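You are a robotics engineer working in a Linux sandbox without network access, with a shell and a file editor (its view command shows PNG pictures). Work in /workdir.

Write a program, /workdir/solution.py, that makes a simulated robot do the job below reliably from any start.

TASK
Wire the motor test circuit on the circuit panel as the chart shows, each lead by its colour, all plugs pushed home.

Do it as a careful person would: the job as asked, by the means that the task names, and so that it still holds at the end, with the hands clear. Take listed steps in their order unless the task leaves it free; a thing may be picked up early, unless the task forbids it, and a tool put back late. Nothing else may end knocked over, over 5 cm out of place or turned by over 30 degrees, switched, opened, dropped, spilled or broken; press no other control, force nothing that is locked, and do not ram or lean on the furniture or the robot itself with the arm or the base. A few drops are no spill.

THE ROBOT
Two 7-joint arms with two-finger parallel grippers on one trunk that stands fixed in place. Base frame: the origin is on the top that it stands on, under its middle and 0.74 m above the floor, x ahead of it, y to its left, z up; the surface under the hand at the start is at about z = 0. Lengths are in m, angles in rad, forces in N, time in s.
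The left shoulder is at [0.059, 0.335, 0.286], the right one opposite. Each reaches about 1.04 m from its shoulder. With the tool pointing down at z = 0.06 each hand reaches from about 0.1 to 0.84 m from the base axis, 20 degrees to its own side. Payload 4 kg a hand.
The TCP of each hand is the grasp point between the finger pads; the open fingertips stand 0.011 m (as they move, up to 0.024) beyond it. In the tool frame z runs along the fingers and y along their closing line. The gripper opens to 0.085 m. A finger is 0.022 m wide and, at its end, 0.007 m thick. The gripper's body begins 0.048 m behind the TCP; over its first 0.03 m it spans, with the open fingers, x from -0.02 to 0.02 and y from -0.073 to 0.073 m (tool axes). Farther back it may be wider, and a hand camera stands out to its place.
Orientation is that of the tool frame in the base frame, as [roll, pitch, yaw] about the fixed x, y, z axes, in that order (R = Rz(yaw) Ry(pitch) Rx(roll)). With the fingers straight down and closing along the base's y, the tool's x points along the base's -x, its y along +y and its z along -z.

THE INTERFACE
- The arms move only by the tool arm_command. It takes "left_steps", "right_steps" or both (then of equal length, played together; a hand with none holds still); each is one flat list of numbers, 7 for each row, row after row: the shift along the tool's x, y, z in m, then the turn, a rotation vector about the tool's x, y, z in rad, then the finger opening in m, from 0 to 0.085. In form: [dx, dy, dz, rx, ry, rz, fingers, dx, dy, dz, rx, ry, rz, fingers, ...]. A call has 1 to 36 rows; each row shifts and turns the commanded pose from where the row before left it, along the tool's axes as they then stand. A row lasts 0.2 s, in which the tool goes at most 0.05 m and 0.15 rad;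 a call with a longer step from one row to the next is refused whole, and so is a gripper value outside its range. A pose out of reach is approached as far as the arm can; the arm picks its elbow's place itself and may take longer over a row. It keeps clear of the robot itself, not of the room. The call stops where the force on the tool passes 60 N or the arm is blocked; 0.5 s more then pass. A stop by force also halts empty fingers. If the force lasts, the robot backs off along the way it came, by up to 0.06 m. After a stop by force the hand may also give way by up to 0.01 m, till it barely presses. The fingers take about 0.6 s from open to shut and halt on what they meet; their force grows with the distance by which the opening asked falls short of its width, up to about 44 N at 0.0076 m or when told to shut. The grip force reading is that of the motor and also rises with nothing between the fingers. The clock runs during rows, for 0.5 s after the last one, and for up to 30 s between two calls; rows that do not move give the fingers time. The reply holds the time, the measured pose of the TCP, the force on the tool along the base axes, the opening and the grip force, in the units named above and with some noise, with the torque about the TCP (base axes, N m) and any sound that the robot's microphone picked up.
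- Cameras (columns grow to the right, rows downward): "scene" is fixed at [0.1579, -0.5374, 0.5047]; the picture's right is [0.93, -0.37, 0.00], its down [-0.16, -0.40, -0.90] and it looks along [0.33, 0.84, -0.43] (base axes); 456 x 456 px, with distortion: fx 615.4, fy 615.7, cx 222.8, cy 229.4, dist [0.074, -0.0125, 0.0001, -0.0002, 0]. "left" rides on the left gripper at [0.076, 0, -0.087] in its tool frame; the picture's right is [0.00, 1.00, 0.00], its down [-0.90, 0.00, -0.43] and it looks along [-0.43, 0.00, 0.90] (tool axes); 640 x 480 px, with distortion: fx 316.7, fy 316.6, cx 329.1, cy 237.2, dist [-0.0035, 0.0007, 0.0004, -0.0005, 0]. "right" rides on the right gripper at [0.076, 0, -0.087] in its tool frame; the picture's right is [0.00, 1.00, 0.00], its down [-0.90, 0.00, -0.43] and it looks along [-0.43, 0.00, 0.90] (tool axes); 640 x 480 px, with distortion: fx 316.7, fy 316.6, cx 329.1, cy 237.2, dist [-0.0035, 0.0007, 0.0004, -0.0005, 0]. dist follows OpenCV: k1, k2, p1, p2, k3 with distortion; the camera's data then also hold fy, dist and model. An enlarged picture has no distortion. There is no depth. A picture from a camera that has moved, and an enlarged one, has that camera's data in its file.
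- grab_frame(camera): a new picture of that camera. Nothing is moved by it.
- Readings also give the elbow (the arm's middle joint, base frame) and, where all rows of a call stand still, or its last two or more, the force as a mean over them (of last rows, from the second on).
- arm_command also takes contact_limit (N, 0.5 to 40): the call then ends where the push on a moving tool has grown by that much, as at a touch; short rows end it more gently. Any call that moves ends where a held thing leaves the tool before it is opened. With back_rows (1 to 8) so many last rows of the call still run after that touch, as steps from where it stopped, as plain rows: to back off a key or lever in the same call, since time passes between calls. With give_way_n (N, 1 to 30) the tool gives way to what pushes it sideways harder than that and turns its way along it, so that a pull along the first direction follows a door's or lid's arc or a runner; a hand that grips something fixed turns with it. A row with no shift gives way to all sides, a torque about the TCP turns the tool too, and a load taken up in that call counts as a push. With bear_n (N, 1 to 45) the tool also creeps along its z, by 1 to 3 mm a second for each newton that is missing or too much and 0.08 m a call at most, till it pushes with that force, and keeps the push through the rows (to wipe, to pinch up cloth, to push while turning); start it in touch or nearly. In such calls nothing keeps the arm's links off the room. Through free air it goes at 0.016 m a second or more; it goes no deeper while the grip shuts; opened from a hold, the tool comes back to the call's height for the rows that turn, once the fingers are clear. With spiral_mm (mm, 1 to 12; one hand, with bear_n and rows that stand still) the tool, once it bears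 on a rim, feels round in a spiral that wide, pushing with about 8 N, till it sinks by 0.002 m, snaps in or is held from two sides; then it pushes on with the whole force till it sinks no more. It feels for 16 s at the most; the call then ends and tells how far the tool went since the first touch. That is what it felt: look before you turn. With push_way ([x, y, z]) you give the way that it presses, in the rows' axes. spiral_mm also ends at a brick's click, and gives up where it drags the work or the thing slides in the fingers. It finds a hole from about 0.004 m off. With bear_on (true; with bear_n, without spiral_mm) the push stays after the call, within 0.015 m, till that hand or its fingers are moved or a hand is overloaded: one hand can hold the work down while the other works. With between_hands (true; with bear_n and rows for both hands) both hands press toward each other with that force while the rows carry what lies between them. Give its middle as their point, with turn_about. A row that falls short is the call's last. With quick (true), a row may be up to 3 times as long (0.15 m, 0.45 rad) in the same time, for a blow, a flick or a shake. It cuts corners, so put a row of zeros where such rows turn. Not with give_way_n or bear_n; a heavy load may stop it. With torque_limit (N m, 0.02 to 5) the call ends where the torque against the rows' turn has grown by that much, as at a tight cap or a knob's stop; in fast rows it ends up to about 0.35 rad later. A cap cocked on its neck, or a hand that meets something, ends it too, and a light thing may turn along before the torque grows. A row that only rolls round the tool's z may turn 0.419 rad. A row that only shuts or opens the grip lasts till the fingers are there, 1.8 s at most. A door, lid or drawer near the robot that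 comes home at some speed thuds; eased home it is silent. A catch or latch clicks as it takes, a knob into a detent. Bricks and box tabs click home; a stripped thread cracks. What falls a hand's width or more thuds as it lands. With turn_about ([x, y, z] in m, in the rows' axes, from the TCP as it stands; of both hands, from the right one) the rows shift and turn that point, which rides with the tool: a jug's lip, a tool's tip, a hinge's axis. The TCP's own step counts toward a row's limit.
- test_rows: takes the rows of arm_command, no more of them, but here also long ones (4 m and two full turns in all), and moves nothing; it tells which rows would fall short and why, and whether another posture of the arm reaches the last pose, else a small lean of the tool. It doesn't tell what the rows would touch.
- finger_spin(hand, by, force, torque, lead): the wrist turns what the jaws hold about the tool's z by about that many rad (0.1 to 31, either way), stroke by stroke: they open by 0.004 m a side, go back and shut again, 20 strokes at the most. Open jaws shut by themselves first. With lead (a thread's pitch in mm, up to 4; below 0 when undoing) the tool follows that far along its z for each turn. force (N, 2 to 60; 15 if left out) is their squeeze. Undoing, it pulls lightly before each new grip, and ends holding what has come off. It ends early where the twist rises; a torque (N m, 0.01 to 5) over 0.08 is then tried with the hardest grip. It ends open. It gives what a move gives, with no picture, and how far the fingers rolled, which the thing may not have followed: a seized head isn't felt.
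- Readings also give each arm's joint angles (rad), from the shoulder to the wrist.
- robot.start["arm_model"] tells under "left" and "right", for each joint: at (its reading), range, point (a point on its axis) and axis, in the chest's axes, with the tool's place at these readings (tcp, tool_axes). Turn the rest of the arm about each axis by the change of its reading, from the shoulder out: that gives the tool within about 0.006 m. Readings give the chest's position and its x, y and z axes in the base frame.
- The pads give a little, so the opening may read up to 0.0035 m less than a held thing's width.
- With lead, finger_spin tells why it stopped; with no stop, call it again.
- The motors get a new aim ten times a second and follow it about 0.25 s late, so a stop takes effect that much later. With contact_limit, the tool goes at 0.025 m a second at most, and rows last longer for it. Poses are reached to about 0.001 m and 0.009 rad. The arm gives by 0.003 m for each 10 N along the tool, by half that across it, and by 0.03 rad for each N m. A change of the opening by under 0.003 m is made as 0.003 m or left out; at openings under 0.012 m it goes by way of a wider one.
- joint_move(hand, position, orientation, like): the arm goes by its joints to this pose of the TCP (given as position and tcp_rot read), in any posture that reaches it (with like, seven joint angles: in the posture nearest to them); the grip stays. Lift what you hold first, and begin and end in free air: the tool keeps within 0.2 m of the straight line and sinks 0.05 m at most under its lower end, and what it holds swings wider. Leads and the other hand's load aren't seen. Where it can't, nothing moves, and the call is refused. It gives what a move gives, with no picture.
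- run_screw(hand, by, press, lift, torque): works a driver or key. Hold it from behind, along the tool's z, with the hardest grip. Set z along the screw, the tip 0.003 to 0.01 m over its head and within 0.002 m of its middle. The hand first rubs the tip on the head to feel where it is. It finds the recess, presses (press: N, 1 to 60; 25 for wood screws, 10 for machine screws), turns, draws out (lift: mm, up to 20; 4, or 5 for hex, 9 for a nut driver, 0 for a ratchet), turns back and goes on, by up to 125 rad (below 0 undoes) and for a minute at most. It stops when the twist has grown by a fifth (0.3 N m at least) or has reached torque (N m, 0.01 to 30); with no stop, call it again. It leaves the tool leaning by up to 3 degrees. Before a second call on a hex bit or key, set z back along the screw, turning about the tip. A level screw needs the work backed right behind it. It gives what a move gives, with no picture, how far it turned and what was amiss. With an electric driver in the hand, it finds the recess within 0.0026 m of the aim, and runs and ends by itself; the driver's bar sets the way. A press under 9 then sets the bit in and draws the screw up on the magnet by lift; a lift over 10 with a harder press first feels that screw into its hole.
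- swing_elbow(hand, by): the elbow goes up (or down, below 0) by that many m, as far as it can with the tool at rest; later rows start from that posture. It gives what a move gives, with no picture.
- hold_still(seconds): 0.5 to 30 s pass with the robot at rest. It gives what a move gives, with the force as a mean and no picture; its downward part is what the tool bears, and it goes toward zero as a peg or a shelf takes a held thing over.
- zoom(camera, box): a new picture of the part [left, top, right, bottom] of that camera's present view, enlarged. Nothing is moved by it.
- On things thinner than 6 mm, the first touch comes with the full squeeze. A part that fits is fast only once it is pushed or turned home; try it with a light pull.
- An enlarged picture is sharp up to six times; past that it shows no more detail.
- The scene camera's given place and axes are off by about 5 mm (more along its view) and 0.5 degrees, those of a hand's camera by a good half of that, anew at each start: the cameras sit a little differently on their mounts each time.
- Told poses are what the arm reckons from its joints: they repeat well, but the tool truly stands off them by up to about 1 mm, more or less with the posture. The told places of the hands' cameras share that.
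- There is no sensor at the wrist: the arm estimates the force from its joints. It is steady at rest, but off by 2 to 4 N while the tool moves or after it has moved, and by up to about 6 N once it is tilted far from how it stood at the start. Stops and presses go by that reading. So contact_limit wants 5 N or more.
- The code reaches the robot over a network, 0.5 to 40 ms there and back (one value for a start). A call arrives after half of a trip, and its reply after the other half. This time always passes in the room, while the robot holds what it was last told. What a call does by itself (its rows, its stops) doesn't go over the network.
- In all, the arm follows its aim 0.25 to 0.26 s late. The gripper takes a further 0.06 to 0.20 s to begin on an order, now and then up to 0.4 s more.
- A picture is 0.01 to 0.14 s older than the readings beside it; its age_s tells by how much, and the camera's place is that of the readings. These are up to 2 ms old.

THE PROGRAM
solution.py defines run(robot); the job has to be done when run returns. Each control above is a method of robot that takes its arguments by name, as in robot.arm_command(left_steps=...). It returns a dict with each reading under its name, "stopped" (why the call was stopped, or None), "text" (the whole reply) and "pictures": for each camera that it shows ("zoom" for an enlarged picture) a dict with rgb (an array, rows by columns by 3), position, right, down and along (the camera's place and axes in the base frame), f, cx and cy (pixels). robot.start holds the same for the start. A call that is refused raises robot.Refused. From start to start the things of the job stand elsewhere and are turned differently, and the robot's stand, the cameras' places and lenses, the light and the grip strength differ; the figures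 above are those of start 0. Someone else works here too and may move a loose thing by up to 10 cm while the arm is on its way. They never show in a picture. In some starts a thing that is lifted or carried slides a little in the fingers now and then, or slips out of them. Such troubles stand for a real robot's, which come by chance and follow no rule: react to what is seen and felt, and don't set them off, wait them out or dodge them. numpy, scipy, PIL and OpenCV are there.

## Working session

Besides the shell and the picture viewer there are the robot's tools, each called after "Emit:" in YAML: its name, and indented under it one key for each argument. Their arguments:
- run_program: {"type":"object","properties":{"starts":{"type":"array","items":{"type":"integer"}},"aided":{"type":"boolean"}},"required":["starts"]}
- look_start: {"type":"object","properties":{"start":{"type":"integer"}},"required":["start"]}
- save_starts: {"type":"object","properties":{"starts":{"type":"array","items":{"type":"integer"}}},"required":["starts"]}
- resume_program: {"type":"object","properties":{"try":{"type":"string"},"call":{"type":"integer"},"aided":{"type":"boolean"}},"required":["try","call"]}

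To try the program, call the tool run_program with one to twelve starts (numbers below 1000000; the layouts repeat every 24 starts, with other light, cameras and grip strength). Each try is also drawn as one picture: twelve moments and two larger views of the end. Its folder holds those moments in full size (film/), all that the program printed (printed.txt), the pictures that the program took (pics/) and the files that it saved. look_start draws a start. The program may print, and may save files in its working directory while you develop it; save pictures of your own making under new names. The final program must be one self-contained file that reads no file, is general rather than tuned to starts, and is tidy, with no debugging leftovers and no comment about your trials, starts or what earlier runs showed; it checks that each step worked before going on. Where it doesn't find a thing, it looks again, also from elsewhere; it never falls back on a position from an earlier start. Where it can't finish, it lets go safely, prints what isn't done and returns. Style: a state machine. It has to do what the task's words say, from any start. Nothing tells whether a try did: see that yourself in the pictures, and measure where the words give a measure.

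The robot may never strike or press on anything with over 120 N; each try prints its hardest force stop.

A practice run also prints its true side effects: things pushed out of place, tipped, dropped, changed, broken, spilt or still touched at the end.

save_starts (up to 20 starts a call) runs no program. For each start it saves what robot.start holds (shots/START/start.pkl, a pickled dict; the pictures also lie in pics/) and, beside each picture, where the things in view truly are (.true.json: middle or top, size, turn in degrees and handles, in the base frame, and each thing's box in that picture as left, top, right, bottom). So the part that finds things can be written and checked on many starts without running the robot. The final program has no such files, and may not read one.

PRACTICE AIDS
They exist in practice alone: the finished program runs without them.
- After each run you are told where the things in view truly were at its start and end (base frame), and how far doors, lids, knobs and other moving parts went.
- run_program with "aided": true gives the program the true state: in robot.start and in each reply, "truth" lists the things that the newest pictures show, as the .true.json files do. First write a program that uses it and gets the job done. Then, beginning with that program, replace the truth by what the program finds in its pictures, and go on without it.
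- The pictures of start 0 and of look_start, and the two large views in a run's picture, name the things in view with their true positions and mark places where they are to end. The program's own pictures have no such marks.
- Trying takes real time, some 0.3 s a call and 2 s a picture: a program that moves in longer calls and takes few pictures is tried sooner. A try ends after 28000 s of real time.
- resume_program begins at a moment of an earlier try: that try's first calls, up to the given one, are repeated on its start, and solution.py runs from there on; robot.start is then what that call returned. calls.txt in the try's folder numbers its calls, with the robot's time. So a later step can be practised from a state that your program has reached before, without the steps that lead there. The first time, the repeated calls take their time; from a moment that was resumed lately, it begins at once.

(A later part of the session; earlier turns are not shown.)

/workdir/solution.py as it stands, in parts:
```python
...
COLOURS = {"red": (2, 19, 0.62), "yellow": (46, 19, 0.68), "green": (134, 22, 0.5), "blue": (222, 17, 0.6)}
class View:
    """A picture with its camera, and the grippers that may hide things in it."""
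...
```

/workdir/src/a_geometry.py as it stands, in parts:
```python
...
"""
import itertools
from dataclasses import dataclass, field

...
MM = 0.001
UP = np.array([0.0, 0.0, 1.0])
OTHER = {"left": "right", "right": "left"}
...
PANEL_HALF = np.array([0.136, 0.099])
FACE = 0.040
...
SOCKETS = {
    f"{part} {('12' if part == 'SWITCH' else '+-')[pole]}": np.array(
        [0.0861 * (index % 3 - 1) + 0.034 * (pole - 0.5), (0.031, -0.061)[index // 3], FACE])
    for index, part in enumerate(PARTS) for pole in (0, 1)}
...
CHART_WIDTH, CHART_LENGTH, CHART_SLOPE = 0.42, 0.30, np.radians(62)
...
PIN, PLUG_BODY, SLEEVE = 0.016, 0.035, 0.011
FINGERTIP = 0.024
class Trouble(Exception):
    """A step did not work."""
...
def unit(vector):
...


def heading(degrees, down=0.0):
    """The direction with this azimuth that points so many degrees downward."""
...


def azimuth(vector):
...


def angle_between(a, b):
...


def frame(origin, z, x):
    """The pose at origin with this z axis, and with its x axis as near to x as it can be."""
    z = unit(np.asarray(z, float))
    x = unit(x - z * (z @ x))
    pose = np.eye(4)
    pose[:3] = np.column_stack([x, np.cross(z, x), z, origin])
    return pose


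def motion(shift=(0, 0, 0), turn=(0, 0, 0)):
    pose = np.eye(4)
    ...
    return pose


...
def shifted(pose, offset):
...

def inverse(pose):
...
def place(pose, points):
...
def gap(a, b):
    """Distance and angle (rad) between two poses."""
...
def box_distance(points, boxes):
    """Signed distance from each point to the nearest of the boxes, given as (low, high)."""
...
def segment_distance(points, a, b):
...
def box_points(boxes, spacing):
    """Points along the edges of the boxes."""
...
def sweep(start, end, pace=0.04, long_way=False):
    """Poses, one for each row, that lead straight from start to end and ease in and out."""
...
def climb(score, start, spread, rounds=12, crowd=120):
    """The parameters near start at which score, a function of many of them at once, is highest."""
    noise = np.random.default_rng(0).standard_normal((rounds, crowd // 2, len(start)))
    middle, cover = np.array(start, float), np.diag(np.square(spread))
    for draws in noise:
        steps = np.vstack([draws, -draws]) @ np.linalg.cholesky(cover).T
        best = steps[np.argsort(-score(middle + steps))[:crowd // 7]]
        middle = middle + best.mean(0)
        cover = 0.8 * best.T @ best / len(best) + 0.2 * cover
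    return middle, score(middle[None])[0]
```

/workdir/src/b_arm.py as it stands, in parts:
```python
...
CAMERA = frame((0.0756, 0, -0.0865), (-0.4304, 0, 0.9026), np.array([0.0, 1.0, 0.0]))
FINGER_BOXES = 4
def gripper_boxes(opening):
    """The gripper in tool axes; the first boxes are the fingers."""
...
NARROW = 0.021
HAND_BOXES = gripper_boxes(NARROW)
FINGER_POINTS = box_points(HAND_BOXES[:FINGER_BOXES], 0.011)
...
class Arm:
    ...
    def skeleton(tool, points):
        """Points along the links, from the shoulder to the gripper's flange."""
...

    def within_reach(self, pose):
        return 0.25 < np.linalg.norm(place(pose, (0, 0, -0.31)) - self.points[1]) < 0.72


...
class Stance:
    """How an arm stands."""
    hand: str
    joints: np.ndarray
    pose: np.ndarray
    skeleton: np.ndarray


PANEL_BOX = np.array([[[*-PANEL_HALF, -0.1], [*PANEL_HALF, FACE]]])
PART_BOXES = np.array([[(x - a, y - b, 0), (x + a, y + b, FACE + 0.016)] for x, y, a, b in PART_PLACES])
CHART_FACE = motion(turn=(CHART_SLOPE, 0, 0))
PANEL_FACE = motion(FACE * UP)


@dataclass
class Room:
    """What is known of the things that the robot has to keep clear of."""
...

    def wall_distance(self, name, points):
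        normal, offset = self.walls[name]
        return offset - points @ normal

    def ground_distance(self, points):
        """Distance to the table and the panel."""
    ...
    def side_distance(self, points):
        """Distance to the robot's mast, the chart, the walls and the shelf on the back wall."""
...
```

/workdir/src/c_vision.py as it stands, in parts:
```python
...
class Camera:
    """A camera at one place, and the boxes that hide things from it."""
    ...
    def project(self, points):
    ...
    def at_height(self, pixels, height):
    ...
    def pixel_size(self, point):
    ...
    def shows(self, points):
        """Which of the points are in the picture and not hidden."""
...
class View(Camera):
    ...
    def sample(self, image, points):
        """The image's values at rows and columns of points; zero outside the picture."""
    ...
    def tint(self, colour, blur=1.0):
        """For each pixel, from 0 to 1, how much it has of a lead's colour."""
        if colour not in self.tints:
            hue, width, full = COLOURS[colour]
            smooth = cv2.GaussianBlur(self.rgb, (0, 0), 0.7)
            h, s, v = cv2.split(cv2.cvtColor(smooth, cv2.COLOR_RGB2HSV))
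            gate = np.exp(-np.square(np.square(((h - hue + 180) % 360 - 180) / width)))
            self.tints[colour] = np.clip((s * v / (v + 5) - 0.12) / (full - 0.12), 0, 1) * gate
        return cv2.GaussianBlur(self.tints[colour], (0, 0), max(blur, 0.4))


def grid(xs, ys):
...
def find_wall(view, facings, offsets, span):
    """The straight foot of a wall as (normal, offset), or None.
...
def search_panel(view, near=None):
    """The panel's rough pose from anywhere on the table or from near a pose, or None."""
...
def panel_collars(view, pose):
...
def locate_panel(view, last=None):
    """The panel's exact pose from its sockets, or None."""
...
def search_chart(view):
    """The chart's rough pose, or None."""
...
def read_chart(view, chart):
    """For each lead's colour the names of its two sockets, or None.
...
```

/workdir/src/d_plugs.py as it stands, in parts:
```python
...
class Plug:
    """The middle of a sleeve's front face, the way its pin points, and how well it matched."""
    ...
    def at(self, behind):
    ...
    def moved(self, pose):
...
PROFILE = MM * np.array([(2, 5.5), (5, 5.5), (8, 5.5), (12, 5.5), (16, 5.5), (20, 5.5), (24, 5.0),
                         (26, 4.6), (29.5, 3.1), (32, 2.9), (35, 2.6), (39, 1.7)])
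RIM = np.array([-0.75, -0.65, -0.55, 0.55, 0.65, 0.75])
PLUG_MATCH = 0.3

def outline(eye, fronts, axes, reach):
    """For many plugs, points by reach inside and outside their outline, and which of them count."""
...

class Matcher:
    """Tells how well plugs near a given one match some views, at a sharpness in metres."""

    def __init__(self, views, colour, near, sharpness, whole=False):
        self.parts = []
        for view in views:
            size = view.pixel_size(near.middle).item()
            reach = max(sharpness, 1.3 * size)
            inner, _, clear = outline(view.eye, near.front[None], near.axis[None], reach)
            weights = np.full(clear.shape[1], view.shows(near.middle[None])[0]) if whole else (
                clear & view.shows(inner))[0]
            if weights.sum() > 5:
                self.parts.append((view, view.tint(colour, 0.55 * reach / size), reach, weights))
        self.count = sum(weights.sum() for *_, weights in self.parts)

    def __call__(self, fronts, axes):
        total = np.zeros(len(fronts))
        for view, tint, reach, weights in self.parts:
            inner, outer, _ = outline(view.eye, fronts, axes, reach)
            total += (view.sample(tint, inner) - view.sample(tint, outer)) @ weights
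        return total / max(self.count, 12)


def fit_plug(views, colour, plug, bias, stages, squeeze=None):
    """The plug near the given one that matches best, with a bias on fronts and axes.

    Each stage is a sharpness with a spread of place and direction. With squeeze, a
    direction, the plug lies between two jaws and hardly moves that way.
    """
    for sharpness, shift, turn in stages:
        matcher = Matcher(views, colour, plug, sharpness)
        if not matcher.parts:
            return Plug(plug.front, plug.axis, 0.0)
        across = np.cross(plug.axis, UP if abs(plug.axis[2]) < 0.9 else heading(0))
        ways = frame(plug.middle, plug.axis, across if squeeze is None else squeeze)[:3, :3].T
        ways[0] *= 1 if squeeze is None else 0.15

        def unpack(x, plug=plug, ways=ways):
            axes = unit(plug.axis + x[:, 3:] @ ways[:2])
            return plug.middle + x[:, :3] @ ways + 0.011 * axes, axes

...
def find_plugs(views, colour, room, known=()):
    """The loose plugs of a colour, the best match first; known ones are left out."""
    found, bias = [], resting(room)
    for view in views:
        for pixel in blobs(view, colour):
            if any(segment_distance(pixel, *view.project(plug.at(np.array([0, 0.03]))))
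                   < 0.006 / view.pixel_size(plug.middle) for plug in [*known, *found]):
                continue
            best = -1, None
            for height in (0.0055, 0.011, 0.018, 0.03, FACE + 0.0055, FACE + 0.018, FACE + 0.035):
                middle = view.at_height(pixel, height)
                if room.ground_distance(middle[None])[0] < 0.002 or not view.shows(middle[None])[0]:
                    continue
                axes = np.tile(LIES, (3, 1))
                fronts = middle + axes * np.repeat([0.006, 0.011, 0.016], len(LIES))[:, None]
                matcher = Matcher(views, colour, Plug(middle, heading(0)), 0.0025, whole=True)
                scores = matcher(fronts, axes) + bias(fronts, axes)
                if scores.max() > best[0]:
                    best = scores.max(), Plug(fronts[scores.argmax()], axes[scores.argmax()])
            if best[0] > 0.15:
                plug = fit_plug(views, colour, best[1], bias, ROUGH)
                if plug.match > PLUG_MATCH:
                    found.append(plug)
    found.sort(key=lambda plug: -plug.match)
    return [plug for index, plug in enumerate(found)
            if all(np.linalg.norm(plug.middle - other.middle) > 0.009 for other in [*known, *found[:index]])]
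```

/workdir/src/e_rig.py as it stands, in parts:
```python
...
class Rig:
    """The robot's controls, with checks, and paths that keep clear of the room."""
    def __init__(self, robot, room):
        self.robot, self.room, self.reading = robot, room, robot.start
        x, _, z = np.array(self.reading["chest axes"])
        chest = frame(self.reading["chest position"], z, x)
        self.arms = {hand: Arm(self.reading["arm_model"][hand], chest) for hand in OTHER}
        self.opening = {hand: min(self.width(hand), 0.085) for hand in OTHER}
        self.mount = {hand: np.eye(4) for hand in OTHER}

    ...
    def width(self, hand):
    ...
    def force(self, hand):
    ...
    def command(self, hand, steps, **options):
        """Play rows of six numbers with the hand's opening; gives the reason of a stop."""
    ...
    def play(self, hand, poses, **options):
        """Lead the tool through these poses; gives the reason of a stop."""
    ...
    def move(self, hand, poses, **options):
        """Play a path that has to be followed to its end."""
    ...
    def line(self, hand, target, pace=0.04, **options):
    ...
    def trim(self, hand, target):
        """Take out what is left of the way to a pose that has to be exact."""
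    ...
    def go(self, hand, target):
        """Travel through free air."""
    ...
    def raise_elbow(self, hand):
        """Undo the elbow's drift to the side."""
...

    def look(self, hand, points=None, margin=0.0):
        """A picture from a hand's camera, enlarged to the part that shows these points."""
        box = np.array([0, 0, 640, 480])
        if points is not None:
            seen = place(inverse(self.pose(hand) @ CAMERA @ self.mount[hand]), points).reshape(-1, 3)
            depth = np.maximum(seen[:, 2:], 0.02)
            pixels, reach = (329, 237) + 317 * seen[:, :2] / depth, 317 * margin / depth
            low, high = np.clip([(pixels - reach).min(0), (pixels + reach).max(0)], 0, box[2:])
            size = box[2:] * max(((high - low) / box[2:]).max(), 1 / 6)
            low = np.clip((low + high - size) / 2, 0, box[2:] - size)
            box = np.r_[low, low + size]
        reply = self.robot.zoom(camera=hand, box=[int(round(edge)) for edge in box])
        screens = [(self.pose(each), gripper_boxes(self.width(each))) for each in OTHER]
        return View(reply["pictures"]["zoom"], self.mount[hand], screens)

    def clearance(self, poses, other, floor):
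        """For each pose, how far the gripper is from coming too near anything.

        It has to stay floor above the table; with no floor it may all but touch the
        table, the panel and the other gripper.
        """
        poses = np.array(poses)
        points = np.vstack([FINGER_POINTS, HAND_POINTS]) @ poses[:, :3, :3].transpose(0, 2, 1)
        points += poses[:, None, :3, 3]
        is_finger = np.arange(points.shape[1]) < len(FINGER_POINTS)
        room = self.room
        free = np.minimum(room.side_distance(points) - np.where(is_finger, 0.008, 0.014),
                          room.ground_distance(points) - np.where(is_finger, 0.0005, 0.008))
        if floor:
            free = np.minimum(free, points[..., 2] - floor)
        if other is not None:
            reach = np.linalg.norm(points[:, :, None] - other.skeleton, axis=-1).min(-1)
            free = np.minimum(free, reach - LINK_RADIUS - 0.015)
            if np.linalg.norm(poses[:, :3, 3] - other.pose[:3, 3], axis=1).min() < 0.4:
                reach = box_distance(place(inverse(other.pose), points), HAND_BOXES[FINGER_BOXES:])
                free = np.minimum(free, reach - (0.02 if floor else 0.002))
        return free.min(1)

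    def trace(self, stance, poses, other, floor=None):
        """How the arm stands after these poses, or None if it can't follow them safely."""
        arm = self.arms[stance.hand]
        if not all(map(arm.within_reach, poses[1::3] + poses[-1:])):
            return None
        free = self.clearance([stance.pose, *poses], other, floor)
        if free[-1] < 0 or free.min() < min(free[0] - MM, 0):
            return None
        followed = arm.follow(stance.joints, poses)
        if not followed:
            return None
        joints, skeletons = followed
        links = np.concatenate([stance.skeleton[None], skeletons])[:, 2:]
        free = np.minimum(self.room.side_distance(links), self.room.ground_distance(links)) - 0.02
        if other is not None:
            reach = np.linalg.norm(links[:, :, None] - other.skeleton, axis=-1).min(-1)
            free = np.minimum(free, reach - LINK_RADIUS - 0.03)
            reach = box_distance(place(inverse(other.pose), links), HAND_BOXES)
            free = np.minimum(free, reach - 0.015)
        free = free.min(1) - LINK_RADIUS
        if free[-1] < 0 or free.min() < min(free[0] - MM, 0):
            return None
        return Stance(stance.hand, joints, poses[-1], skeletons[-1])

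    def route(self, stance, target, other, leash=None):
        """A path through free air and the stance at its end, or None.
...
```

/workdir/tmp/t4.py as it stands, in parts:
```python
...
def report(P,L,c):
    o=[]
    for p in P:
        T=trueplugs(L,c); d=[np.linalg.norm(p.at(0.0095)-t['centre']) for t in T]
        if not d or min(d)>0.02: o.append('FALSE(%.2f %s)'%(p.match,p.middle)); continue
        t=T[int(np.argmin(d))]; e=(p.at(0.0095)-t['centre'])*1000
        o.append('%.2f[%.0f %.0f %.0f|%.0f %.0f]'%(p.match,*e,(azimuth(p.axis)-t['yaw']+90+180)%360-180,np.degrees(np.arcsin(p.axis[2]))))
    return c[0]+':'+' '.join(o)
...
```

View /workdir/tmp/a.png

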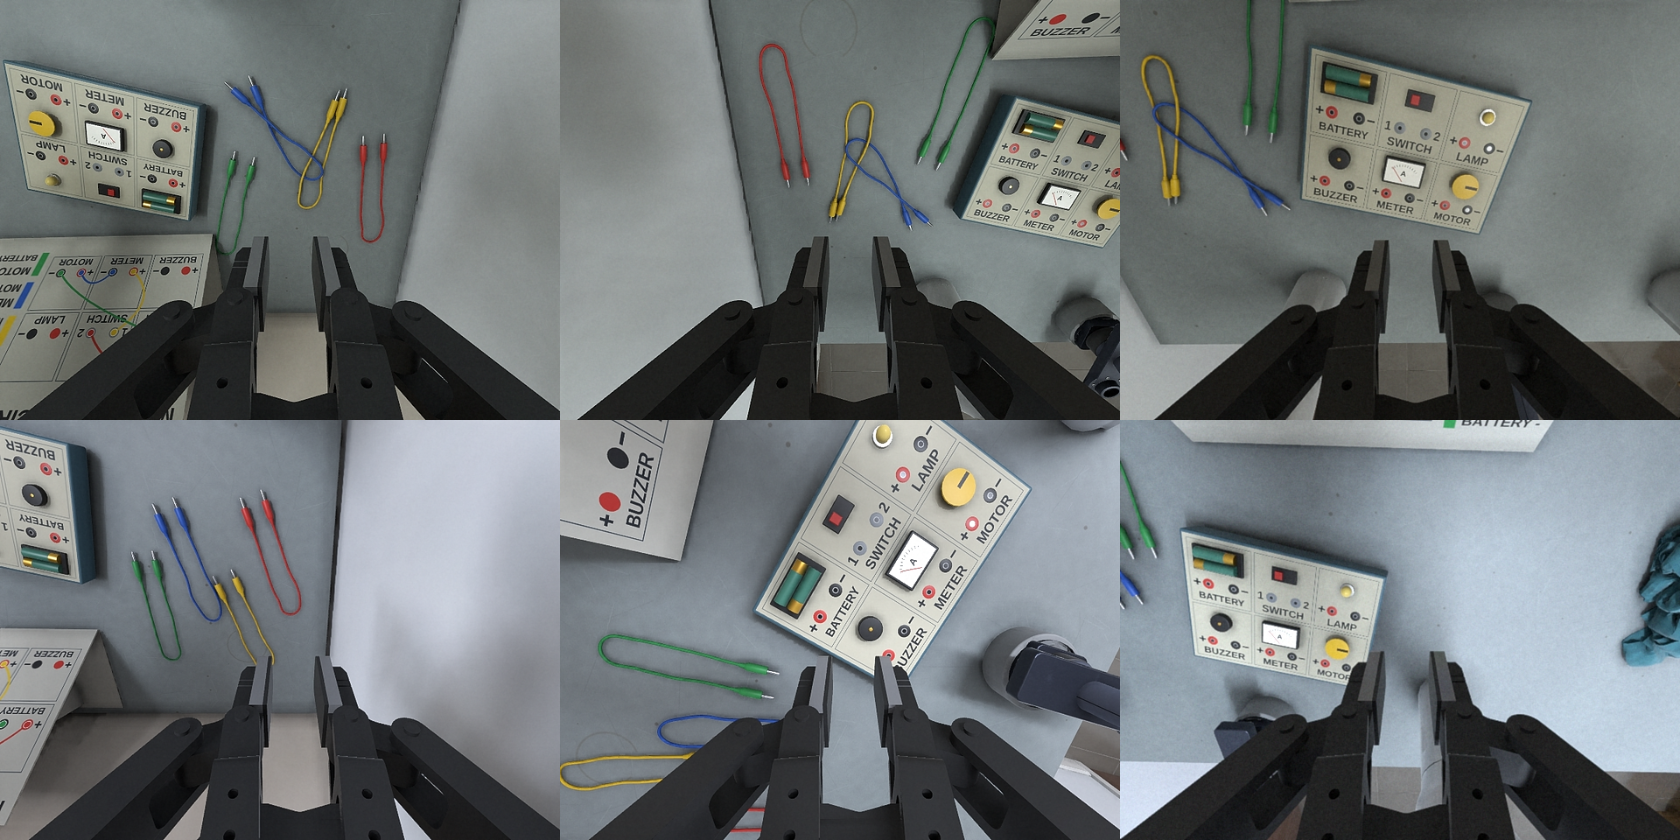

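```bash
cd /workdir; python - <<'E'
s=open('src/d_plugs.py').read()
a=s.index('class Matcher')
s=s[:a].replace('PLUG_MATCH = 0.3','ON_SLEEVE = np.r_[np.tile(PROFILE[:, 0] < 0.025, 2), np.ones(len(RIM))]\nPLUG_MATCH = 0.36')+'''class Matcher:
    """Tells how well plugs near a given one match each view, at a sharpness in metres."""

    def __init__(self, views, colour, near, sharpness, whole=False):
        self.parts = []
        for view in views:
            size = view.pixel_size(near.middle).item()
            reach = max(sharpness, 1.3 * size)
            inner, _, clear = outline(view.eye, near.front[None], near.axis[None], reach)
            if whole:
                weights = np.full(clear.shape[1], view.shows(near.at(np.array([-0.005, 0.03]))).all())
            else:
                weights = (clear & view.shows(inner))[0]
            if (weights * ON_SLEEVE).sum() > 5:
                self.parts.append((view, view.tint(colour, 0.55 * reach / size), reach, weights / weights.sum()))

    def __call__(self, fronts, axes):
        scores = []
        for view, tint, reach, weights in self.parts:
            inner, outer, _ = outline(view.eye, fronts, axes, reach)
            inner, outer = view.sample(tint, inner), view.sample(tint, outer)
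            scores.append((inner - outer - 0.7 * ON_SLEEVE * (1 - inner)) @ weights)
        return np.array(scores)


def fit_plug(views, colour, plug, stages, bias=None, normal=None):
    """The plug near the given one that matches best; its match is that of the worst view.

    Each stage is a sharpness with a spread of place and of direction. With a normal,
    the plug lies on a flat face, the table or a jaw, and keeps to that.
    """
    for sharpness, shift, turn in stages:
        matcher = Matcher(views, colour, plug, sharpness)
        if not matcher.parts:
            return Plug(plug.front, plug.axis, 0.0)
        across = np.cross(plug.axis, UP if abs(plug.axis[2]) < 0.9 else heading(0))
        ways = frame(plug.middle, plug.axis, across if normal is None else normal)[:3, :3].T
        ways[0] *= normal is None

        def unpack(x, plug=plug, ways=ways):
            axes = unit(plug.axis + x[:, 3:] @ ways[:2])
            return plug.middle + x[:, :3] @ ways + 0.011 * axes, axes

        def score(x, matcher=matcher):
            return matcher(*unpack(x)).mean(0) + (bias(*unpack(x)) if bias else 0)

        fronts, axes = unpack(climb(score, np.zeros(5), [shift] * 3 + [turn] * 2)[None])
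        plug = Plug(fronts[0], axes[0], matcher(fronts, axes).min())
    return plug


def resting(room):
    """A bias toward plugs that lie on the table or the panel, and against those sunk into them."""
    def bias(fronts, axes):
        lift = room.ground_distance(np.stack([fronts, fronts - 0.022 * axes]))
        lift -= SLEEVE / 2 * np.sqrt(1 - np.minimum(axes[:, 2] ** 2, 1))
        return (-0.02 * np.tanh(np.abs(lift) / 0.005) + 20 * np.minimum(lift + MM, 0)).sum(0)
    return bias


def blobs(view, colour):
    """The pixels of patches of a colour that are too thick for a cord."""
    points = grid(np.arange(0.02, 0.76, 0.0015), np.arange(-0.6, 0.82, 0.0015)) + SLEEVE / 2 * UP
    size = view.pixel_size(view.at_height(view.middle, 0)).item()
    flat = view.sample(view.tint(colour, min(0.6 * MM / size, 3)), points)
    flat = cv2.GaussianBlur(cv2.erode(flat, cv2.getStructuringElement(cv2.MORPH_ELLIPSE, (5, 5))), (0, 0), 1.5)
    peaks = (flat > 0.25) & (flat >= cv2.dilate(flat, np.ones((7, 7))))
    pixels = view.project(points[peaks][np.argsort(-flat[peaks])])
    return pixels[view.shows(view.at_height(pixels, FACE + 0.006))][:24]


def in_stereo(views, plug):
    sights = [view.eye - plug.middle for view in views if view.shows(plug.at(np.array([0, 0.022]))).all()]
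    return any(angle_between(a, b) > 12 for a, b in itertools.combinations(sights, 2))


LIES = np.array([heading(a, down) for down in (0, -25, 25, 55) for a in range(0, 360, 15)])
HEIGHTS = SLEEVE / 2 + np.arange(0, 0.076, 0.005)
STAGES = ((0.002, 0.003, 0.15), (0.0007, 0.001, 0.05))


def plug_at(pixel, view, views, colour, room):
    """The plug that explains a blob: one that the views agree on, else one flat on the table."""
    bias = resting(room)
    for used, heights, lies, normal in ((views, HEIGHTS, LIES, None), ([view], HEIGHTS[:1], LIES[:24], UP)):
        best = 0.0, None
        axes = np.repeat(lies, 9, axis=0)
        offsets = np.resize([(along, aside) for along in (5, 11, 17) for aside in (-4, 0, 4)], (len(axes), 2))
        offsets = MM * (offsets[:, :1] * axes + offsets[:, 1:] * unit(np.cross(axes, UP)))
        for middle in view.at_height(pixel, heights[:, None]):
            near = Plug(middle + 0.011 * heading(0), heading(0))
            others = [each for each in used if each is not view and each.shows(middle[None])[0]]
            if room.ground_distance(middle[None])[0] < 0.002 or not view.shows(middle[None])[0] or (
                    normal is None and not any(each.sample(each.tint(colour), middle[None, None]) > 0.4
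                                               for each in others)):
                continue
            matcher = Matcher(used, colour, near, 0.0025, whole=True)
            if matcher.parts:
                scores = matcher(middle + offsets, axes).mean(0) + bias(middle + offsets, axes)
                if scores.max() > best[0]:
                    best = scores.max(), Plug(middle + offsets[scores.argmax()], axes[scores.argmax()])
        if best[1]:
            plug = fit_plug(used, colour, best[1], STAGES, bias, normal)
            if plug.match > PLUG_MATCH and (normal is not None or in_stereo(views, plug)):
                plug.match -= 0 if normal is None else 0.2
                return plug
    return None


def find_plugs(views, colour, room, known=()):
    """The loose plugs of a colour, the best match first; known ones are left out."""
    found = []
    for view in views:
        for pixel in blobs(view, colour):
            if all(segment_distance(pixel, *view.project(plug.at(np.array([0, 0.03]))))
                   > 0.005 / view.pixel_size(plug.middle) for plug in [*known, *found]):
                found += filter(None, [plug_at(pixel, view, views, colour, room)])
    found.sort(key=lambda plug: -plug.match)
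    return [plug for index, plug in enumerate(found)
            if all(np.linalg.norm(plug.middle - other.middle) > 0.009 for other in [*known, *found[:index]])]
'''
open('src/d_plugs.py','w').write(s)
s=open('src/a_geometry.py').read()
s=s.replace("    return middle, score(middle[None])[0]\n","    return middle\n")
open('src/a_geometry.py','w').write(s)
s=open('src/c_vision.py').read()
s=s.replace('''        if colour not in self.tints:
''','''        blur = round(max(blur, 0.4), 1)
        if colour not in self.tints:
''').replace('''        return cv2.GaussianBlur(self.tints[colour], (0, 0), max(blur, 0.4))
''','''        if (colour, blur) not in self.tints:
            self.tints[colour, blur] = cv2.GaussianBlur(self.tints[colour], (0, 0), blur)
        return self.tints[colour, blur]
''')
open('src/c_vision.py','w').write(s)
E
sed -i "s/o.append('FALSE(%.2f %s)'%(p.match,p.middle))/o.append('F(%.2f %s)'%(p.match,(p.middle*1000).astype(int)))/" tmp/t4.py; python tmp/t4.py | cut -c1-420
```

```text
010_start19 ['w_left'] r:0.50[-0 -0 -0|1 0] 0.49[-0 -1 -0|1 0] y:0.23[2 -2 1|3 0] g:0.45[2 -1 -0|1 0] 0.44[3 -1 -0|2 0] b:0.49[2 -1 1|-179 0] 0.45[1 -2 -0|-178 0] 0.4s
010_start19 ['w_left', 'w_right'] r:0.50[-0 -0 -0|1 0] 0.49[-0 -1 -0|1 0] y:0.43[2 -2 2|2 4] g:0.63[1 -0 -0|1 1] 0.63[2 -1 0|1 2] b:0.62[3 0 4|179 -5] 0.59[2 -1 3|-179 4] 1.3s
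010_start19 ['s_left', 'w_left'] r:0.68[0 -1 -0|1 -0] 0.68[0 -0 -0|1 -0] y:0.42[1 -1 1|2 1] 0.39[0 -1 1|3 0] g:0.64[2 -1 -1|1 0] 0.64[1 -1 -1|1 0] b:0.60[1 -0 -0|-179 0] 0.58[0 -1 -1|-179 -2] F(0.41 [269 412  40]) 1.4s
010_start5 ['w_left'] r:0.42[1 0 -0|0 0] 0.41[1 -1 -0|1 0] y:0.32[2 0 -0|-0 0] 0.31[2 0 -0|1 0] g:0.42[1 1 -0|2 0] 0.40[1 0 -0|2 0] b:0.41[1 1 -0|1 0] 0.38[0 0 -0|0 0] 0.3s
010_start5 ['w_left', 'w_right'] r:0.42[1 0 -0|0 0] 0.41[1 -1 -0|1 0] y:0.52[2 1 0|-1 1] 0.51[2 1 0|0 2] g:0.61[1 1 1|1 2] 0.59[1 1 1|1 1] b:0.41[1 1 -0|1 0] 0.38[0 0 -0|0 0] 0.8s
010_start5 ['s_left', 'w_left'] r:0.60[0 -0 -1|1 3] 0.59[0 -1 -1|1 3] y:0.49[1 -1 -1|1 -0] 0.37[1 -1 -1|1 0] g:0.57[2 1 2|-2 12] 0.54[2 1 2|-3 12] b:0.59[0 -0 -0|1 -1] 0.57[0 -0 -0|1 -1] 1.0s
010_start11 ['w_left'] r: y: g:0.54[1 0 -0|-0 0] 0.53[1 -0 -0|-0 0] b: 0.2s
010_start11 ['w_left', 'w_right'] r: y: g:0.73[1 0 -0|-0 -0] 0.53[1 -0 -0|-0 0] b:0.48[1 0 -0|-1 0] 0.7s
010_start11 ['s_left', 'w_left'] r:0.45[-0 1 -1|1 0] 0.45[1 0 -0|2 0] y:0.40[2 1 -0|1 0] 0.38[1 1 -0|1 0] g:0.67[1 0 -1|1 2] 0.65[1 0 -1|1 2] b:0.41[1 1 -0|2 0] 0.41[0 0 -1|2 0] 0.6s
```

```bash
cd /workdir; python - <<'E'
s=open('src/a_geometry.py').read()
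s=s.replace('''def frame(origin, z, x):''','''def rotate(vector, axis, degrees):
    return Rotation.from_rotvec(np.radians(degrees) * axis).apply(vector)


def across(vector, axis):
    """The direction at right angles to axis that is nearest to vector."""
    return unit(vector - axis * (axis @ vector) + 1e-9)


def frame(origin, z, x):''').replace("    x = unit(x - z * (z @ x))\n","    x = across(x, z)\n")
open('src/a_geometry.py','w').write(s)

s=open('src/b_arm.py').read()
s=s.replace('''    def within_reach(self, pose):
        return 0.25 < np.linalg.norm(place(pose, (0, 0, -0.31)) - self.points[1]) < 0.72
''','''    def within_reach(self, poses):
        wrists = poses[..., :3, 3] - 0.31 * poses[..., :3, 2]
        return np.abs(np.linalg.norm(wrists - self.points[1], axis=-1) - 0.488) < 0.232
''')
s=s.replace('''    skeleton: np.ndarray

''','''    skeleton: np.ndarray

    def screens(self):
        """The arm's links as boxes that hide things from a camera."""
        knots = self.skeleton[[0, 7, 13, 17]]
        return [(frame(a, b - a, UP), np.array([[[-0.045, -0.045, 0], [0.045, 0.045, np.linalg.norm(b - a)]]]))
                for a, b in zip(knots, knots[1:])]

''',1)
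s=s.replace('''    def wall_distance(''','''    def screens(self):
        """The panel and the chart as boxes that hide things from a camera."""
        boxes = ((self.panel, np.eye(4), PANEL_BOX - 0.002 * UP),
                 (self.chart, CHART_FACE, np.array([[[-0.21, 0, -0.01], [0.21, CHART_LENGTH, -0.002]]])))
        return [(pose @ face, box) for pose, face, box in boxes if pose is not None]

    def wall_distance(''')
open('src/b_arm.py','w').write(s)

s=open('src/d_plugs.py').read()
s=s.replace('''    """Tells how well plugs near a given one match each view, at a sharpness in metres."""
''','''    """Tells how well plugs near a given one match each view, at a sharpness in metres.

    The first view is trusted; the others may be out of line with it by a slack.
    """
''')
s=s.replace('''                self.parts.append((view, view.tint(colour, 0.55 * reach / size), reach, weights / weights.sum()))

    def __call__(self, fronts, axes):
        scores = []
        for view, tint, reach, weights in self.parts:
            inner, outer, _ = outline(view.eye, fronts, axes, reach)
''','''                skew = np.cross(view.eye - near.middle, views[0].eye - near.middle)
                self.parts.append((view, view.tint(colour, 0.55 * reach / size), reach, weights / weights.sum(),
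                                   skew / (np.linalg.norm(skew) + 1e-6)))

    def __call__(self, fronts, axes, slack=0.0):
        scores = []
        for view, tint, reach, weights, skew in self.parts:
            inner, outer, _ = outline(view.eye, fronts + slack * skew, axes, reach)
''')
a=s.index('def fit_plug'); b=s.index('def resting')
s=s[:a]+'''def fit_plug(views, colour, plug, stages, bias=None, flat=False):
    """The plug near the given one that matches best; its match is that of the worst view.

    Each stage is a sharpness with a spread of place and of direction. A flat plug keeps its height.
    """
    slack = 0.0
    for sharpness, shift, turn in stages:
        matcher = Matcher(views, colour, plug, sharpness)
        if not matcher.parts:
            return Plug(plug.front, plug.axis, 0.0)
        ways = frame(plug.middle, plug.axis, UP)[:3, :3].T * [[not flat], [1], [1]]

        def unpack(x):
            axes = unit(plug.axis + x[:, 3:5] @ ways[:2])
            return plug.middle + x[:, :3] @ ways + 0.011 * axes, axes, x[:, 5:]

        def score(x):
            fronts, axes, slacks = unpack(x)
            total = matcher(fronts, axes, slacks).mean(0) - 0.02 * (slacks[:, 0] / 0.003) ** 2
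            return total + (bias(fronts, axes) if bias else 0)

        best = climb(score, [0] * 5 + [slack], [shift] * 3 + [turn] * 2 + [0.7 * MM])
        fronts, axes, slacks = unpack(best[None])
        plug, slack = Plug(fronts[0], axes[0], matcher(fronts, axes, slacks).min()), best[5]
    return plug


def refit_plug(views, colour, expected):
    """A plug that should be as expected but may have slid, or None if the views don't show it."""
    def bias(fronts, axes):
        return -np.linalg.norm(fronts - expected.front, axis=1) - 0.1 * (1 - axes @ expected.axis)

    best = None
    for first in ((), ((0.003, 0.006, 0.35),)):
        plug = fit_plug(views, colour, expected, first + STAGES, bias)
        if best is None or plug.match > best.match + 0.03:
            best = plug
        if best.match > 0.6:
            break
    return best if best.match > PLUG_MATCH else None


'''+s[b:]
s=s.replace('''    for used, heights, lies, normal in ((views, HEIGHTS, LIES, None), ([view], HEIGHTS[:1], LIES[:24], UP)):''','''    for used, heights, lies, flat in ((views, HEIGHTS, LIES, False), ([view], HEIGHTS[:1], LIES[:24], True)):''')
s=s.replace('''            if room.ground_distance(middle[None])[0] < 0.002 or not view.shows(middle[None])[0] or (
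                    normal is None and not any(each.sample(each.tint(colour), middle[None, None]) > 0.4
                                               for each in others)):
                continue
''','''            if room.ground_distance(middle[None])[0] < 0.002 or not view.shows(middle[None])[0]:
                continue
            if not flat and all(each.sample(each.tint(colour), middle[None, None]) < 0.4 for each in others):
                continue
''')
s=s.replace('''STAGES, bias, normal)
            if plug.match > PLUG_MATCH and (normal is not None or in_stereo(views, plug)):
                plug.match -= 0 if normal is None else 0.2
''','''STAGES, bias, flat)
            if plug.match > PLUG_MATCH and (flat or in_stereo(views, plug)):
                plug.match -= 0.2 * flat
''')
s=s.replace('''def find_plugs(views, colour, room, known=()):''','''def find_plugs(views, colour, room, known=()):''')
open('src/d_plugs.py','w').write(s)

s=open('src/e_rig.py').read()
s=s.replace("self.mount = {hand: np.eye(4) for hand in OTHER}","self.mount = {hand: CAMERA for hand in OTHER}")
a=s.index('    def look('); b=s.index('    def clearance')
s=s[:a]+'''    def screens(self, hand, pose):
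        """All that can hide a thing from a hand's camera when its tool has this pose."""
        other = self.stance(OTHER[hand])
        return [(pose, gripper_boxes(self.width(hand))), (other.pose, gripper_boxes(self.width(other.hand))),
                *other.screens(), *self.room.screens()]

    def look(self, hand, points=None, margin=0.0):
        """A picture from a hand's camera, enlarged to the part that shows these points."""
        box, pose = np.array([0, 0, 640, 480]), self.pose(hand)
        if points is not None:
            camera = Camera(pose @ self.mount[hand], [])
            pixels, reach = camera.project(points), margin / camera.pixel_size(points)[:, None]
            low, high = np.clip([(pixels - reach).min(0), (pixels + reach).max(0)], 0, box[2:])
            size = box[2:] * max(((high - low) / box[2:]).max(), 1 / 6)
            low = np.clip((low + high - size) / 2, 0, box[2:] - size)
            box = np.r_[low, low + size]
        reply = self.robot.zoom(camera=hand, box=[int(round(edge)) for edge in box])
        return View(reply["pictures"]["zoom"], pose, self.mount[hand], self.screens(hand, pose))

    def take_view(self, hand, points, sight, distance, top=None):
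        """Bring a hand's camera to where it shows most of the points, seen about along sight.

        With top, a direction, the picture's top should lie that way. Tells whether it got there.
        """
        middle, stance, other = points.mean(0), self.stance(hand), self.stance(OTHER[hand])
        ways = frame(middle, sight, heading(0))[:3, :3]
        options = []
        for (side, off), scale, spin in itertools.product(
                [(0, 0), *itertools.product(range(0, 360, 60), (15, 30))], (1, 0.85, 1.2), range(0, 360, 30)):
            along = ways @ heading(side, off - 90)
            camera = frame(middle - scale * distance * along, along, ways @ heading(spin))
            pose = camera @ motion(turn=(-0.28, 0, 0)) @ inverse(CAMERA)
            way, turn = gap(stance.pose, pose)
            cost = off / 60 + abs(scale - 1) + way + 0.15 * turn
            options.append((cost + (0 if top is None else angle_between(pose[:3, 0], top) / 60), pose))
        costs, poses = map(np.array, zip(*options))
        fit = self.arms[hand].within_reach(poses)
        fit[fit] = self.clearance(poses[fit], other, 0.11) > 0 if fit.any() else False
        queue = sorted((cost, index, False) for index, cost in enumerate(costs) if fit[index])
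        for _ in range(400):
            if not queue:
                break
            cost, index, rated = heapq.heappop(queue)
            if not rated:
                shown = Camera(poses[index] @ CAMERA, self.screens(hand, poses[index])).shows(points).mean()
                if shown > 0.4:
                    heapq.heappush(queue, (cost + 6 * (1 - shown), index, True))
            elif found := self.route(stance, poses[index], other):
                self.move(hand, found[0])
                return True
        return False

    def make_room(self, hand, point):
        """Take an idle hand well away from a point."""
        stance, other = self.stance(hand), self.stance(OTHER[hand])
        side = self.arms[hand].points[1][1]
        poses = [frame((x, side * share, z), heading(0, 90 - tilt), heading(yaw, 1))
                 for x, share, z, tilt, yaw in itertools.product(
                     (0.2, 0.28, 0.36, 0.44), (0.4, 0.8, 1.2, 1.6), (0.22, 0.32), (-15, 0), range(0, 360, 60))]
        poses.sort(key=lambda pose: gap(stance.pose, pose) @ np.array([0.2, 0.03])
                   - min(np.linalg.norm((pose[:3, 3] - point)[:2]), 0.42))
        for pose in poses:
            if found := self.route(stance, pose, other):
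                self.move(hand, found[0])
                return

    def back_off(self, hand):
        """Draw a hand back from whatever it is near, and up."""
        for _ in range(2):
            stance, other = self.stance(hand), self.stance(OTHER[hand])
            back, height = -stance.pose[:3, 2], stance.pose[2, 3]
            if height > 0.145 and np.linalg.norm(stance.pose[:3, 3] - other.pose[:3, 3]) > 0.12:
                return
            rise = max(0.16 - height, 0.04)
            for shift in (rise * back, rise * UP, rise * UP + 0.05 * heading(0), rise * UP - 0.05 * heading(0)):
                poses = sweep(stance.pose, shifted(stance.pose, shift), 0.02)
                if self.trace(stance, poses, other):
                    self.play(hand, poses)
                    break

'''+s[b:]
s=s.replace("if not all(map(arm.within_reach, poses[1::3] + poses[-1:])):","if not arm.within_reach(np.array(poses[1:] or poses)).all():")
open('src/e_rig.py','w').write(s)
s=open('src/a_geometry.py').read()
s=s.replace("import itertools\n","import heapq\nimport itertools\n")
open('src/a_geometry.py','w').write(s)
E
cat > src/f_plans.py <<'E'
# ---------------------------------------------------------------- grips and plans

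BITE = 0.007
HOVER = motion((0, 0, -0.07))
APPROACH = motion((0.025, 0, -0.045))
SAFE_HEIGHT = 0.16
LEASH = 0.265
JAW_BOXES = np.vstack([HAND_BOXES, gripper_boxes(SLEEVE)[:FINGER_BOXES]])
JAW_POINTS = box_points(JAW_BOXES[[0, 1, 2, 3, -4, -3]], 0.004)
BODY_POINTS = box_points(HAND_BOXES[FINGER_BOXES:], 0.012)


def raised(pose):
    return shifted(pose, max(SAFE_HEIGHT - pose[2, 3], 0.01) * UP)


def chain(*poses, pace=0.025):
    return [step for a, b in zip(poses, poses[1:]) for step in sweep(a, b, pace)]


def plug_clearance(poses, plugs):
    """How near the gripper comes to any of the plugs."""
    if not plugs:
        return 1.0
    behind, radius = MM * np.array([(-14, 2), (-7, 2), (3, 5.5), (11, 5.5), (19, 5.5), (27, 4), (33, 3)]).T
    points = np.array([plug.at(behind) for plug in plugs])
    return min((box_distance(place(inverse(pose), points), HAND_BOXES) - radius).min() for pose in poses)


@dataclass(frozen=True)
class Pinch:
    """A way to take a lying plug from above.

    side is 1 with the camera over the pin and -1 with it over the cord. The tool leans toward
    the cord, rolls round the plug and is skewed against it by so many degrees, and its pads
    reach as far as bite behind the sleeve's front face.
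    """
    hand: str
    side: int
    lean: float
    roll: float
    skew: float
    bite: float

    @property
    def cost(self):
        return (0.8 * (self.hand == "right") + 0.35 * (self.side < 0) + abs(self.lean) / 40
                + min(abs(self.roll) / 20, 0.6) + abs(self.skew) / 25 + 30 * max(self.bite - 0.022, 0))

    def pose(self, plug, room):
        """The tool's pose, as deep as the ground allows, or None."""
        over = rotate(across(UP, plug.axis), plug.axis, self.roll)
        axis, lean = rotate(plug.axis, over, self.skew), np.radians(self.lean)
        down, onward = np.sin(lean) * axis - np.cos(lean) * over, np.cos(lean) * axis + np.sin(lean) * over
        tip = plug.at(self.bite) + 0.011 * onward if lean >= 0 else plug.at(self.bite - 0.022) - 0.011 * onward
        for depth in np.arange(5, 1.9, -0.25) * MM:
            pose = frame(tip + (depth / np.cos(lean) - FINGERTIP) * down, down, self.side * onward)
            if room.ground_distance(place(pose, FINGER_POINTS)).min() > (0.8 if self.roll else 1.4) * MM:
                return pose
        return None


def pinches(plug, for_hand_over):
    """The ways to take a plug, the most promising first."""
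    rolls = (0, -8, 8) if abs(plug.axis[2]) < 0.5 else range(-150, 181, 30)
    shapes = ((0, 10, 20, 30, 45), rolls, (0, -10, 10), [BITE]) if for_hand_over else (
        (0, -20, 20, -40, 40, 60), rolls, (0, -20, 20), (0.022, 0.012, 0.034))
    return sorted(itertools.starmap(Pinch, itertools.product(OTHER, (1, -1), *shapes)), key=lambda each: each.cost)


def between_jaws(plug):
    """A plug in tool axes, as the jaws set it when they shut."""
    return Plug(plug.front * (1, 0, 1), unit(plug.axis * (1, 0, 1)))


@dataclass(frozen=True)
class Takeover:
    """A way to take a held plug from behind.

    The taker's camera is twisted round the plug, away from the giver, and its tool leans
    against the plug, by so many degrees.
    """
    twist: float
    lean: float

    @property
    def cost(self):
        return 0.3 * bool(self.twist) + abs(self.twist) / 400 + abs(self.lean - 20) / 50

    def plug_frame(self, held):
        return frame(held.front, held.axis, rotate(across(-UP, held.axis), held.axis, self.twist))

    def pose(self, held):
        """The taker's pose in the giver's tool axes, or None if the hands would meet."""
        grip = self.plug_frame(held) @ motion(turn=(0, -np.radians(self.lean), 0)) @ motion(-FINGERTIP * UP)
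        for stick_out in np.arange(11.5, 16.6, 0.5) * MM:
            pose = shifted(grip, -stick_out * held.axis)
            if box_distance(place(pose, JAW_POINTS), JAW_BOXES).min() > 1.8 * MM:
                gaps = [box_distance(place(each, BODY_POINTS), HAND_BOXES).min() for each in (pose, pose @ APPROACH)]
                return pose if min(gaps) > 0.008 else None
        return None


TAKEOVERS = [Takeover(twist, lean) for twist in (0, -60, 60, -80, 80, -110, 110) for lean in (20, 10)]


@dataclass
class Meeting:
    """How a plug changes hands: the giver's path and the taker's grip."""
    path: list
    takeover: Takeover


class Planner:
    """Finds moves that the arms can make, without moving them."""

    def __init__(self, rig):
        self.rig, self.room = rig, rig.room

    def reach_down(self, stance, grip, other):
        """The path to over a grip near the table, and the stance when lifted again; or None."""
        rig, top = self.rig, raised(grip @ HOVER)
        if not rig.arms[stance.hand].within_reach(np.array([grip, grip @ HOVER, top])).all():
            return None
        if rig.clearance([grip], other, None) < 0 or not (found := rig.route(stance, top, other)):
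            return None
        lifted = rig.trace(found[1], chain(top, grip @ HOVER, grip, grip @ HOVER, top), other)
        return lifted and (found[0] + chain(top, grip @ HOVER), lifted)

    def upright(self, held, socket, height, camera):
        """The tool's pose that holds a plug's front face so high over a socket, its camera at an azimuth."""
        wanted = frame(self.room.socket(socket) + height * UP, -UP, heading(camera))
        return wanted @ inverse(frame(held.front, held.axis, heading(0)))

    def insertion(self, stance, held, socket, seated, other, leash):
        """The path to over a socket and the camera's azimuth there, or None.

        The cord leaves the fingers opposite the camera, and should go off the panel.
        """
        inward = azimuth(self.room.panel[:3, 1]) + 180 * (SOCKETS[socket][1] > 0)
        for turn in (0, -30, 30, -60, 60, 180, -90, 90, -135, 135):
            top, home = (self.upright(held, socket, height, inward + turn) for height in (0.075, 0))
            if not self.rig.arms[stance.hand].within_reach(home) or plug_clearance([home], seated) < 0.002:
                continue
            found = self.rig.route(stance, top, other, leash)
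            if found and self.rig.trace(found[1], chain(top, home, home @ HOVER), other):
                return found[0], inward + turn
        return None

    def meeting_frames(self, giver):
        """Plug frames for a handover, with x toward the taker's camera, and their costs."""
        edge = place(self.room.panel, (-PANEL_HALF[0], 0, 0))[1]
        sign = 1 if giver == "left" else -1
        x, y, z, turn, pitch, roll = np.array(list(itertools.product(
            (0.28, 0.32, 0.36, 0.40, 0.44), np.arange(-0.24, 0.121, 0.04), (0.17, 0.21),
            (-45, -20, 0, 20, 45), (10, 25, 40), (-45, -22, 0, 22, 45)))).T
        frames = np.tile(np.eye(4), (len(x), 1, 1))
        angles = np.column_stack([90 * sign + turn, 90 + pitch, 180 + roll])
        frames[:, :3, :3] = Rotation.from_euler("ZYZ", angles, degrees=True).as_matrix()
        frames[:, :3, 3] = np.column_stack([x, edge + y, z])
        costs = (4 * np.abs(x - 0.36) + 2.5 * np.abs(y - 0.12) + 4 * (z - 0.17) + np.abs(turn) / 100
                 + np.abs(pitch - 25) / 100 + np.abs(roll) / 200)
        return frames, costs

    def meeting(self, giver, held, taker, socket, seated, leash, takeovers=TAKEOVERS):
        """A handover, from the stances giver and taker, after which the plug can go into its socket."""
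        rig, options = self.rig, []
        frames, costs = self.meeting_frames(giver.hand)
        costs += 0.15 * np.random.default_rng(0).random(len(costs))
        if leash:
            costs[np.linalg.norm(frames[:, :3, 3] - leash[0], axis=1) > leash[1]] = np.inf
        for takeover in takeovers:
            if (grip := takeover.pose(held)) is None:
                continue
            gives = frames @ inverse(takeover.plug_frame(held))
            total, fit = costs + takeover.cost, np.isfinite(costs)
            for hand, poses in ((giver.hand, gives), (giver.hand, gives @ HOVER),
                                (taker.hand, gives @ grip), (taker.hand, gives @ grip @ APPROACH)):
                wrists = poses[:, :3, 3] - 0.31 * poses[:, :3, 2]
                fit &= rig.arms[hand].within_reach(poses) & (self.room.side_distance(wrists) > 0.07)
                fit &= poses[:, 2, 2] < -0.25
                total += np.maximum(poses[:, 2, 2] + 0.65, 0)
            best = np.flatnonzero(fit)[np.argsort(total[fit])][:400]
            for rank, index in enumerate(best[np.unique(np.geomspace(1, len(best), 24).astype(int) - 1)]
                                         if len(best) else []):
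                options.append((total[index] + 0.03 * rank, gives[index], grip, takeover))
        for _, give, grip, takeover in sorted(options, key=lambda option: option[0])[:60]:
            take = give @ grip
            if rig.clearance([give, take], None, 0.1).min() < 0:
                continue
            path, giving = rig.route(giver, give, taker, leash) or (None, None)
            near = giving and rig.route(taker, take @ APPROACH, giving)
            taking = near and rig.trace(near[1], chain(take @ APPROACH, take), giving)
            gone = taking and rig.trace(giving, chain(give, give @ HOVER), taking)
            if gone and self.insertion(taking, held.moved(inverse(grip)), socket, seated, gone, leash):
                return Meeting(path, takeover)
        return None

    def laying(self, stance, held, others, leash, avoid):
        """The path that brings a held plug down at a free place where it is easy to take; or None."""
        rig, other = self.rig, self.rig.stance(OTHER[stance.hand])
        edge = place(self.room.panel, (-PANEL_HALF[0], 0, 0))[1]
        now, options = held.moved(stance.pose), []
        for x, y, yaw in itertools.product(np.arange(0.24, 0.47, 0.03), edge + np.arange(0.05, 0.25, 0.03),
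                                           range(0, 360, 30)):
            plug = Plug(np.array([x, y, SLEEVE / 2 + MM]), heading(yaw))
            if leash and np.linalg.norm(plug.at(PLUG_BODY) - leash[0]) > leash[1] - 0.02:
                continue
            away = unit((plug.front - leash[0]) * (1, 1, 0)) if leash else heading(135)
            space = min([np.linalg.norm(plug.middle - each.middle) for each in [*others, *avoid]] + [0.07])
            options.append((angle_between(plug.axis, away) / 120 + angle_between(plug.axis, now.axis) / 300
                            + 3 * abs(x - 0.36) + 2 * abs(y - edge - 0.14) - 25 * space, plug))
        options = [plug for _, plug in sorted(options, key=lambda option: option[0]) if self.is_handy(plug)][:40]
        for pitch, plug in itertools.product((0, 15, 30, 50, 75), options):
            rise = max((PIN * np.sin(np.radians(pitch)) - 0.003), 0)
            wanted = frame(plug.front + rise * UP, heading(azimuth(plug.axis), pitch), np.cross(UP, plug.axis))
            for side in (1, -1):
                pose = wanted @ inverse(frame(held.front, held.axis, np.array([0, side, 0])))
                top = raised(pose @ HOVER)
                if pose[2, 2] > -0.4 or rig.clearance([pose], other, None) < 0 or plug_clearance([pose], others) < 0:
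                    continue
                found = rig.route(stance, top, other, leash)
                if found and rig.trace(found[1], chain(top, pose, pose @ HOVER), other):
                    return found[0] + chain(top, shifted(pose, 0.012 * UP)), pose
        return None

    def is_handy(self, plug):
        """Whether the left hand can take a plug that lies so, with its tool upright."""
        grip = frame(plug.front + 0.02 * UP, -UP, plug.axis)
        return (self.rig.arms["left"].within_reach(np.array([grip, shifted(grip, 0.02 * heading(180))])).all()
                and self.room.side_distance(plug.front[None] + 0.1 * UP)[0] > 0.11)
E
cat > src/g_job.py <<'E'
# ---------------------------------------------------------------- the job

@dataclass
class Errand:
    """One plug on its way to a socket."""
    colour: str
    socket: str
    plug: Plug
    pinch: Pinch
    direct: bool


class Job:
    """The state machine: each state is a method that gives the next state."""

    MOST_TROUBLES = 30

    def __init__(self, robot):
        self.room = Room()
        self.rig = Rig(robot, self.room)
        self.planner = Planner(self.rig)
        self.wiring = None
        self.seated = {}
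        self.loose = {}
        self.views = []
        self.errand = None
        self.holder, self.held = None, None
        self.failed = []

    def run(self):
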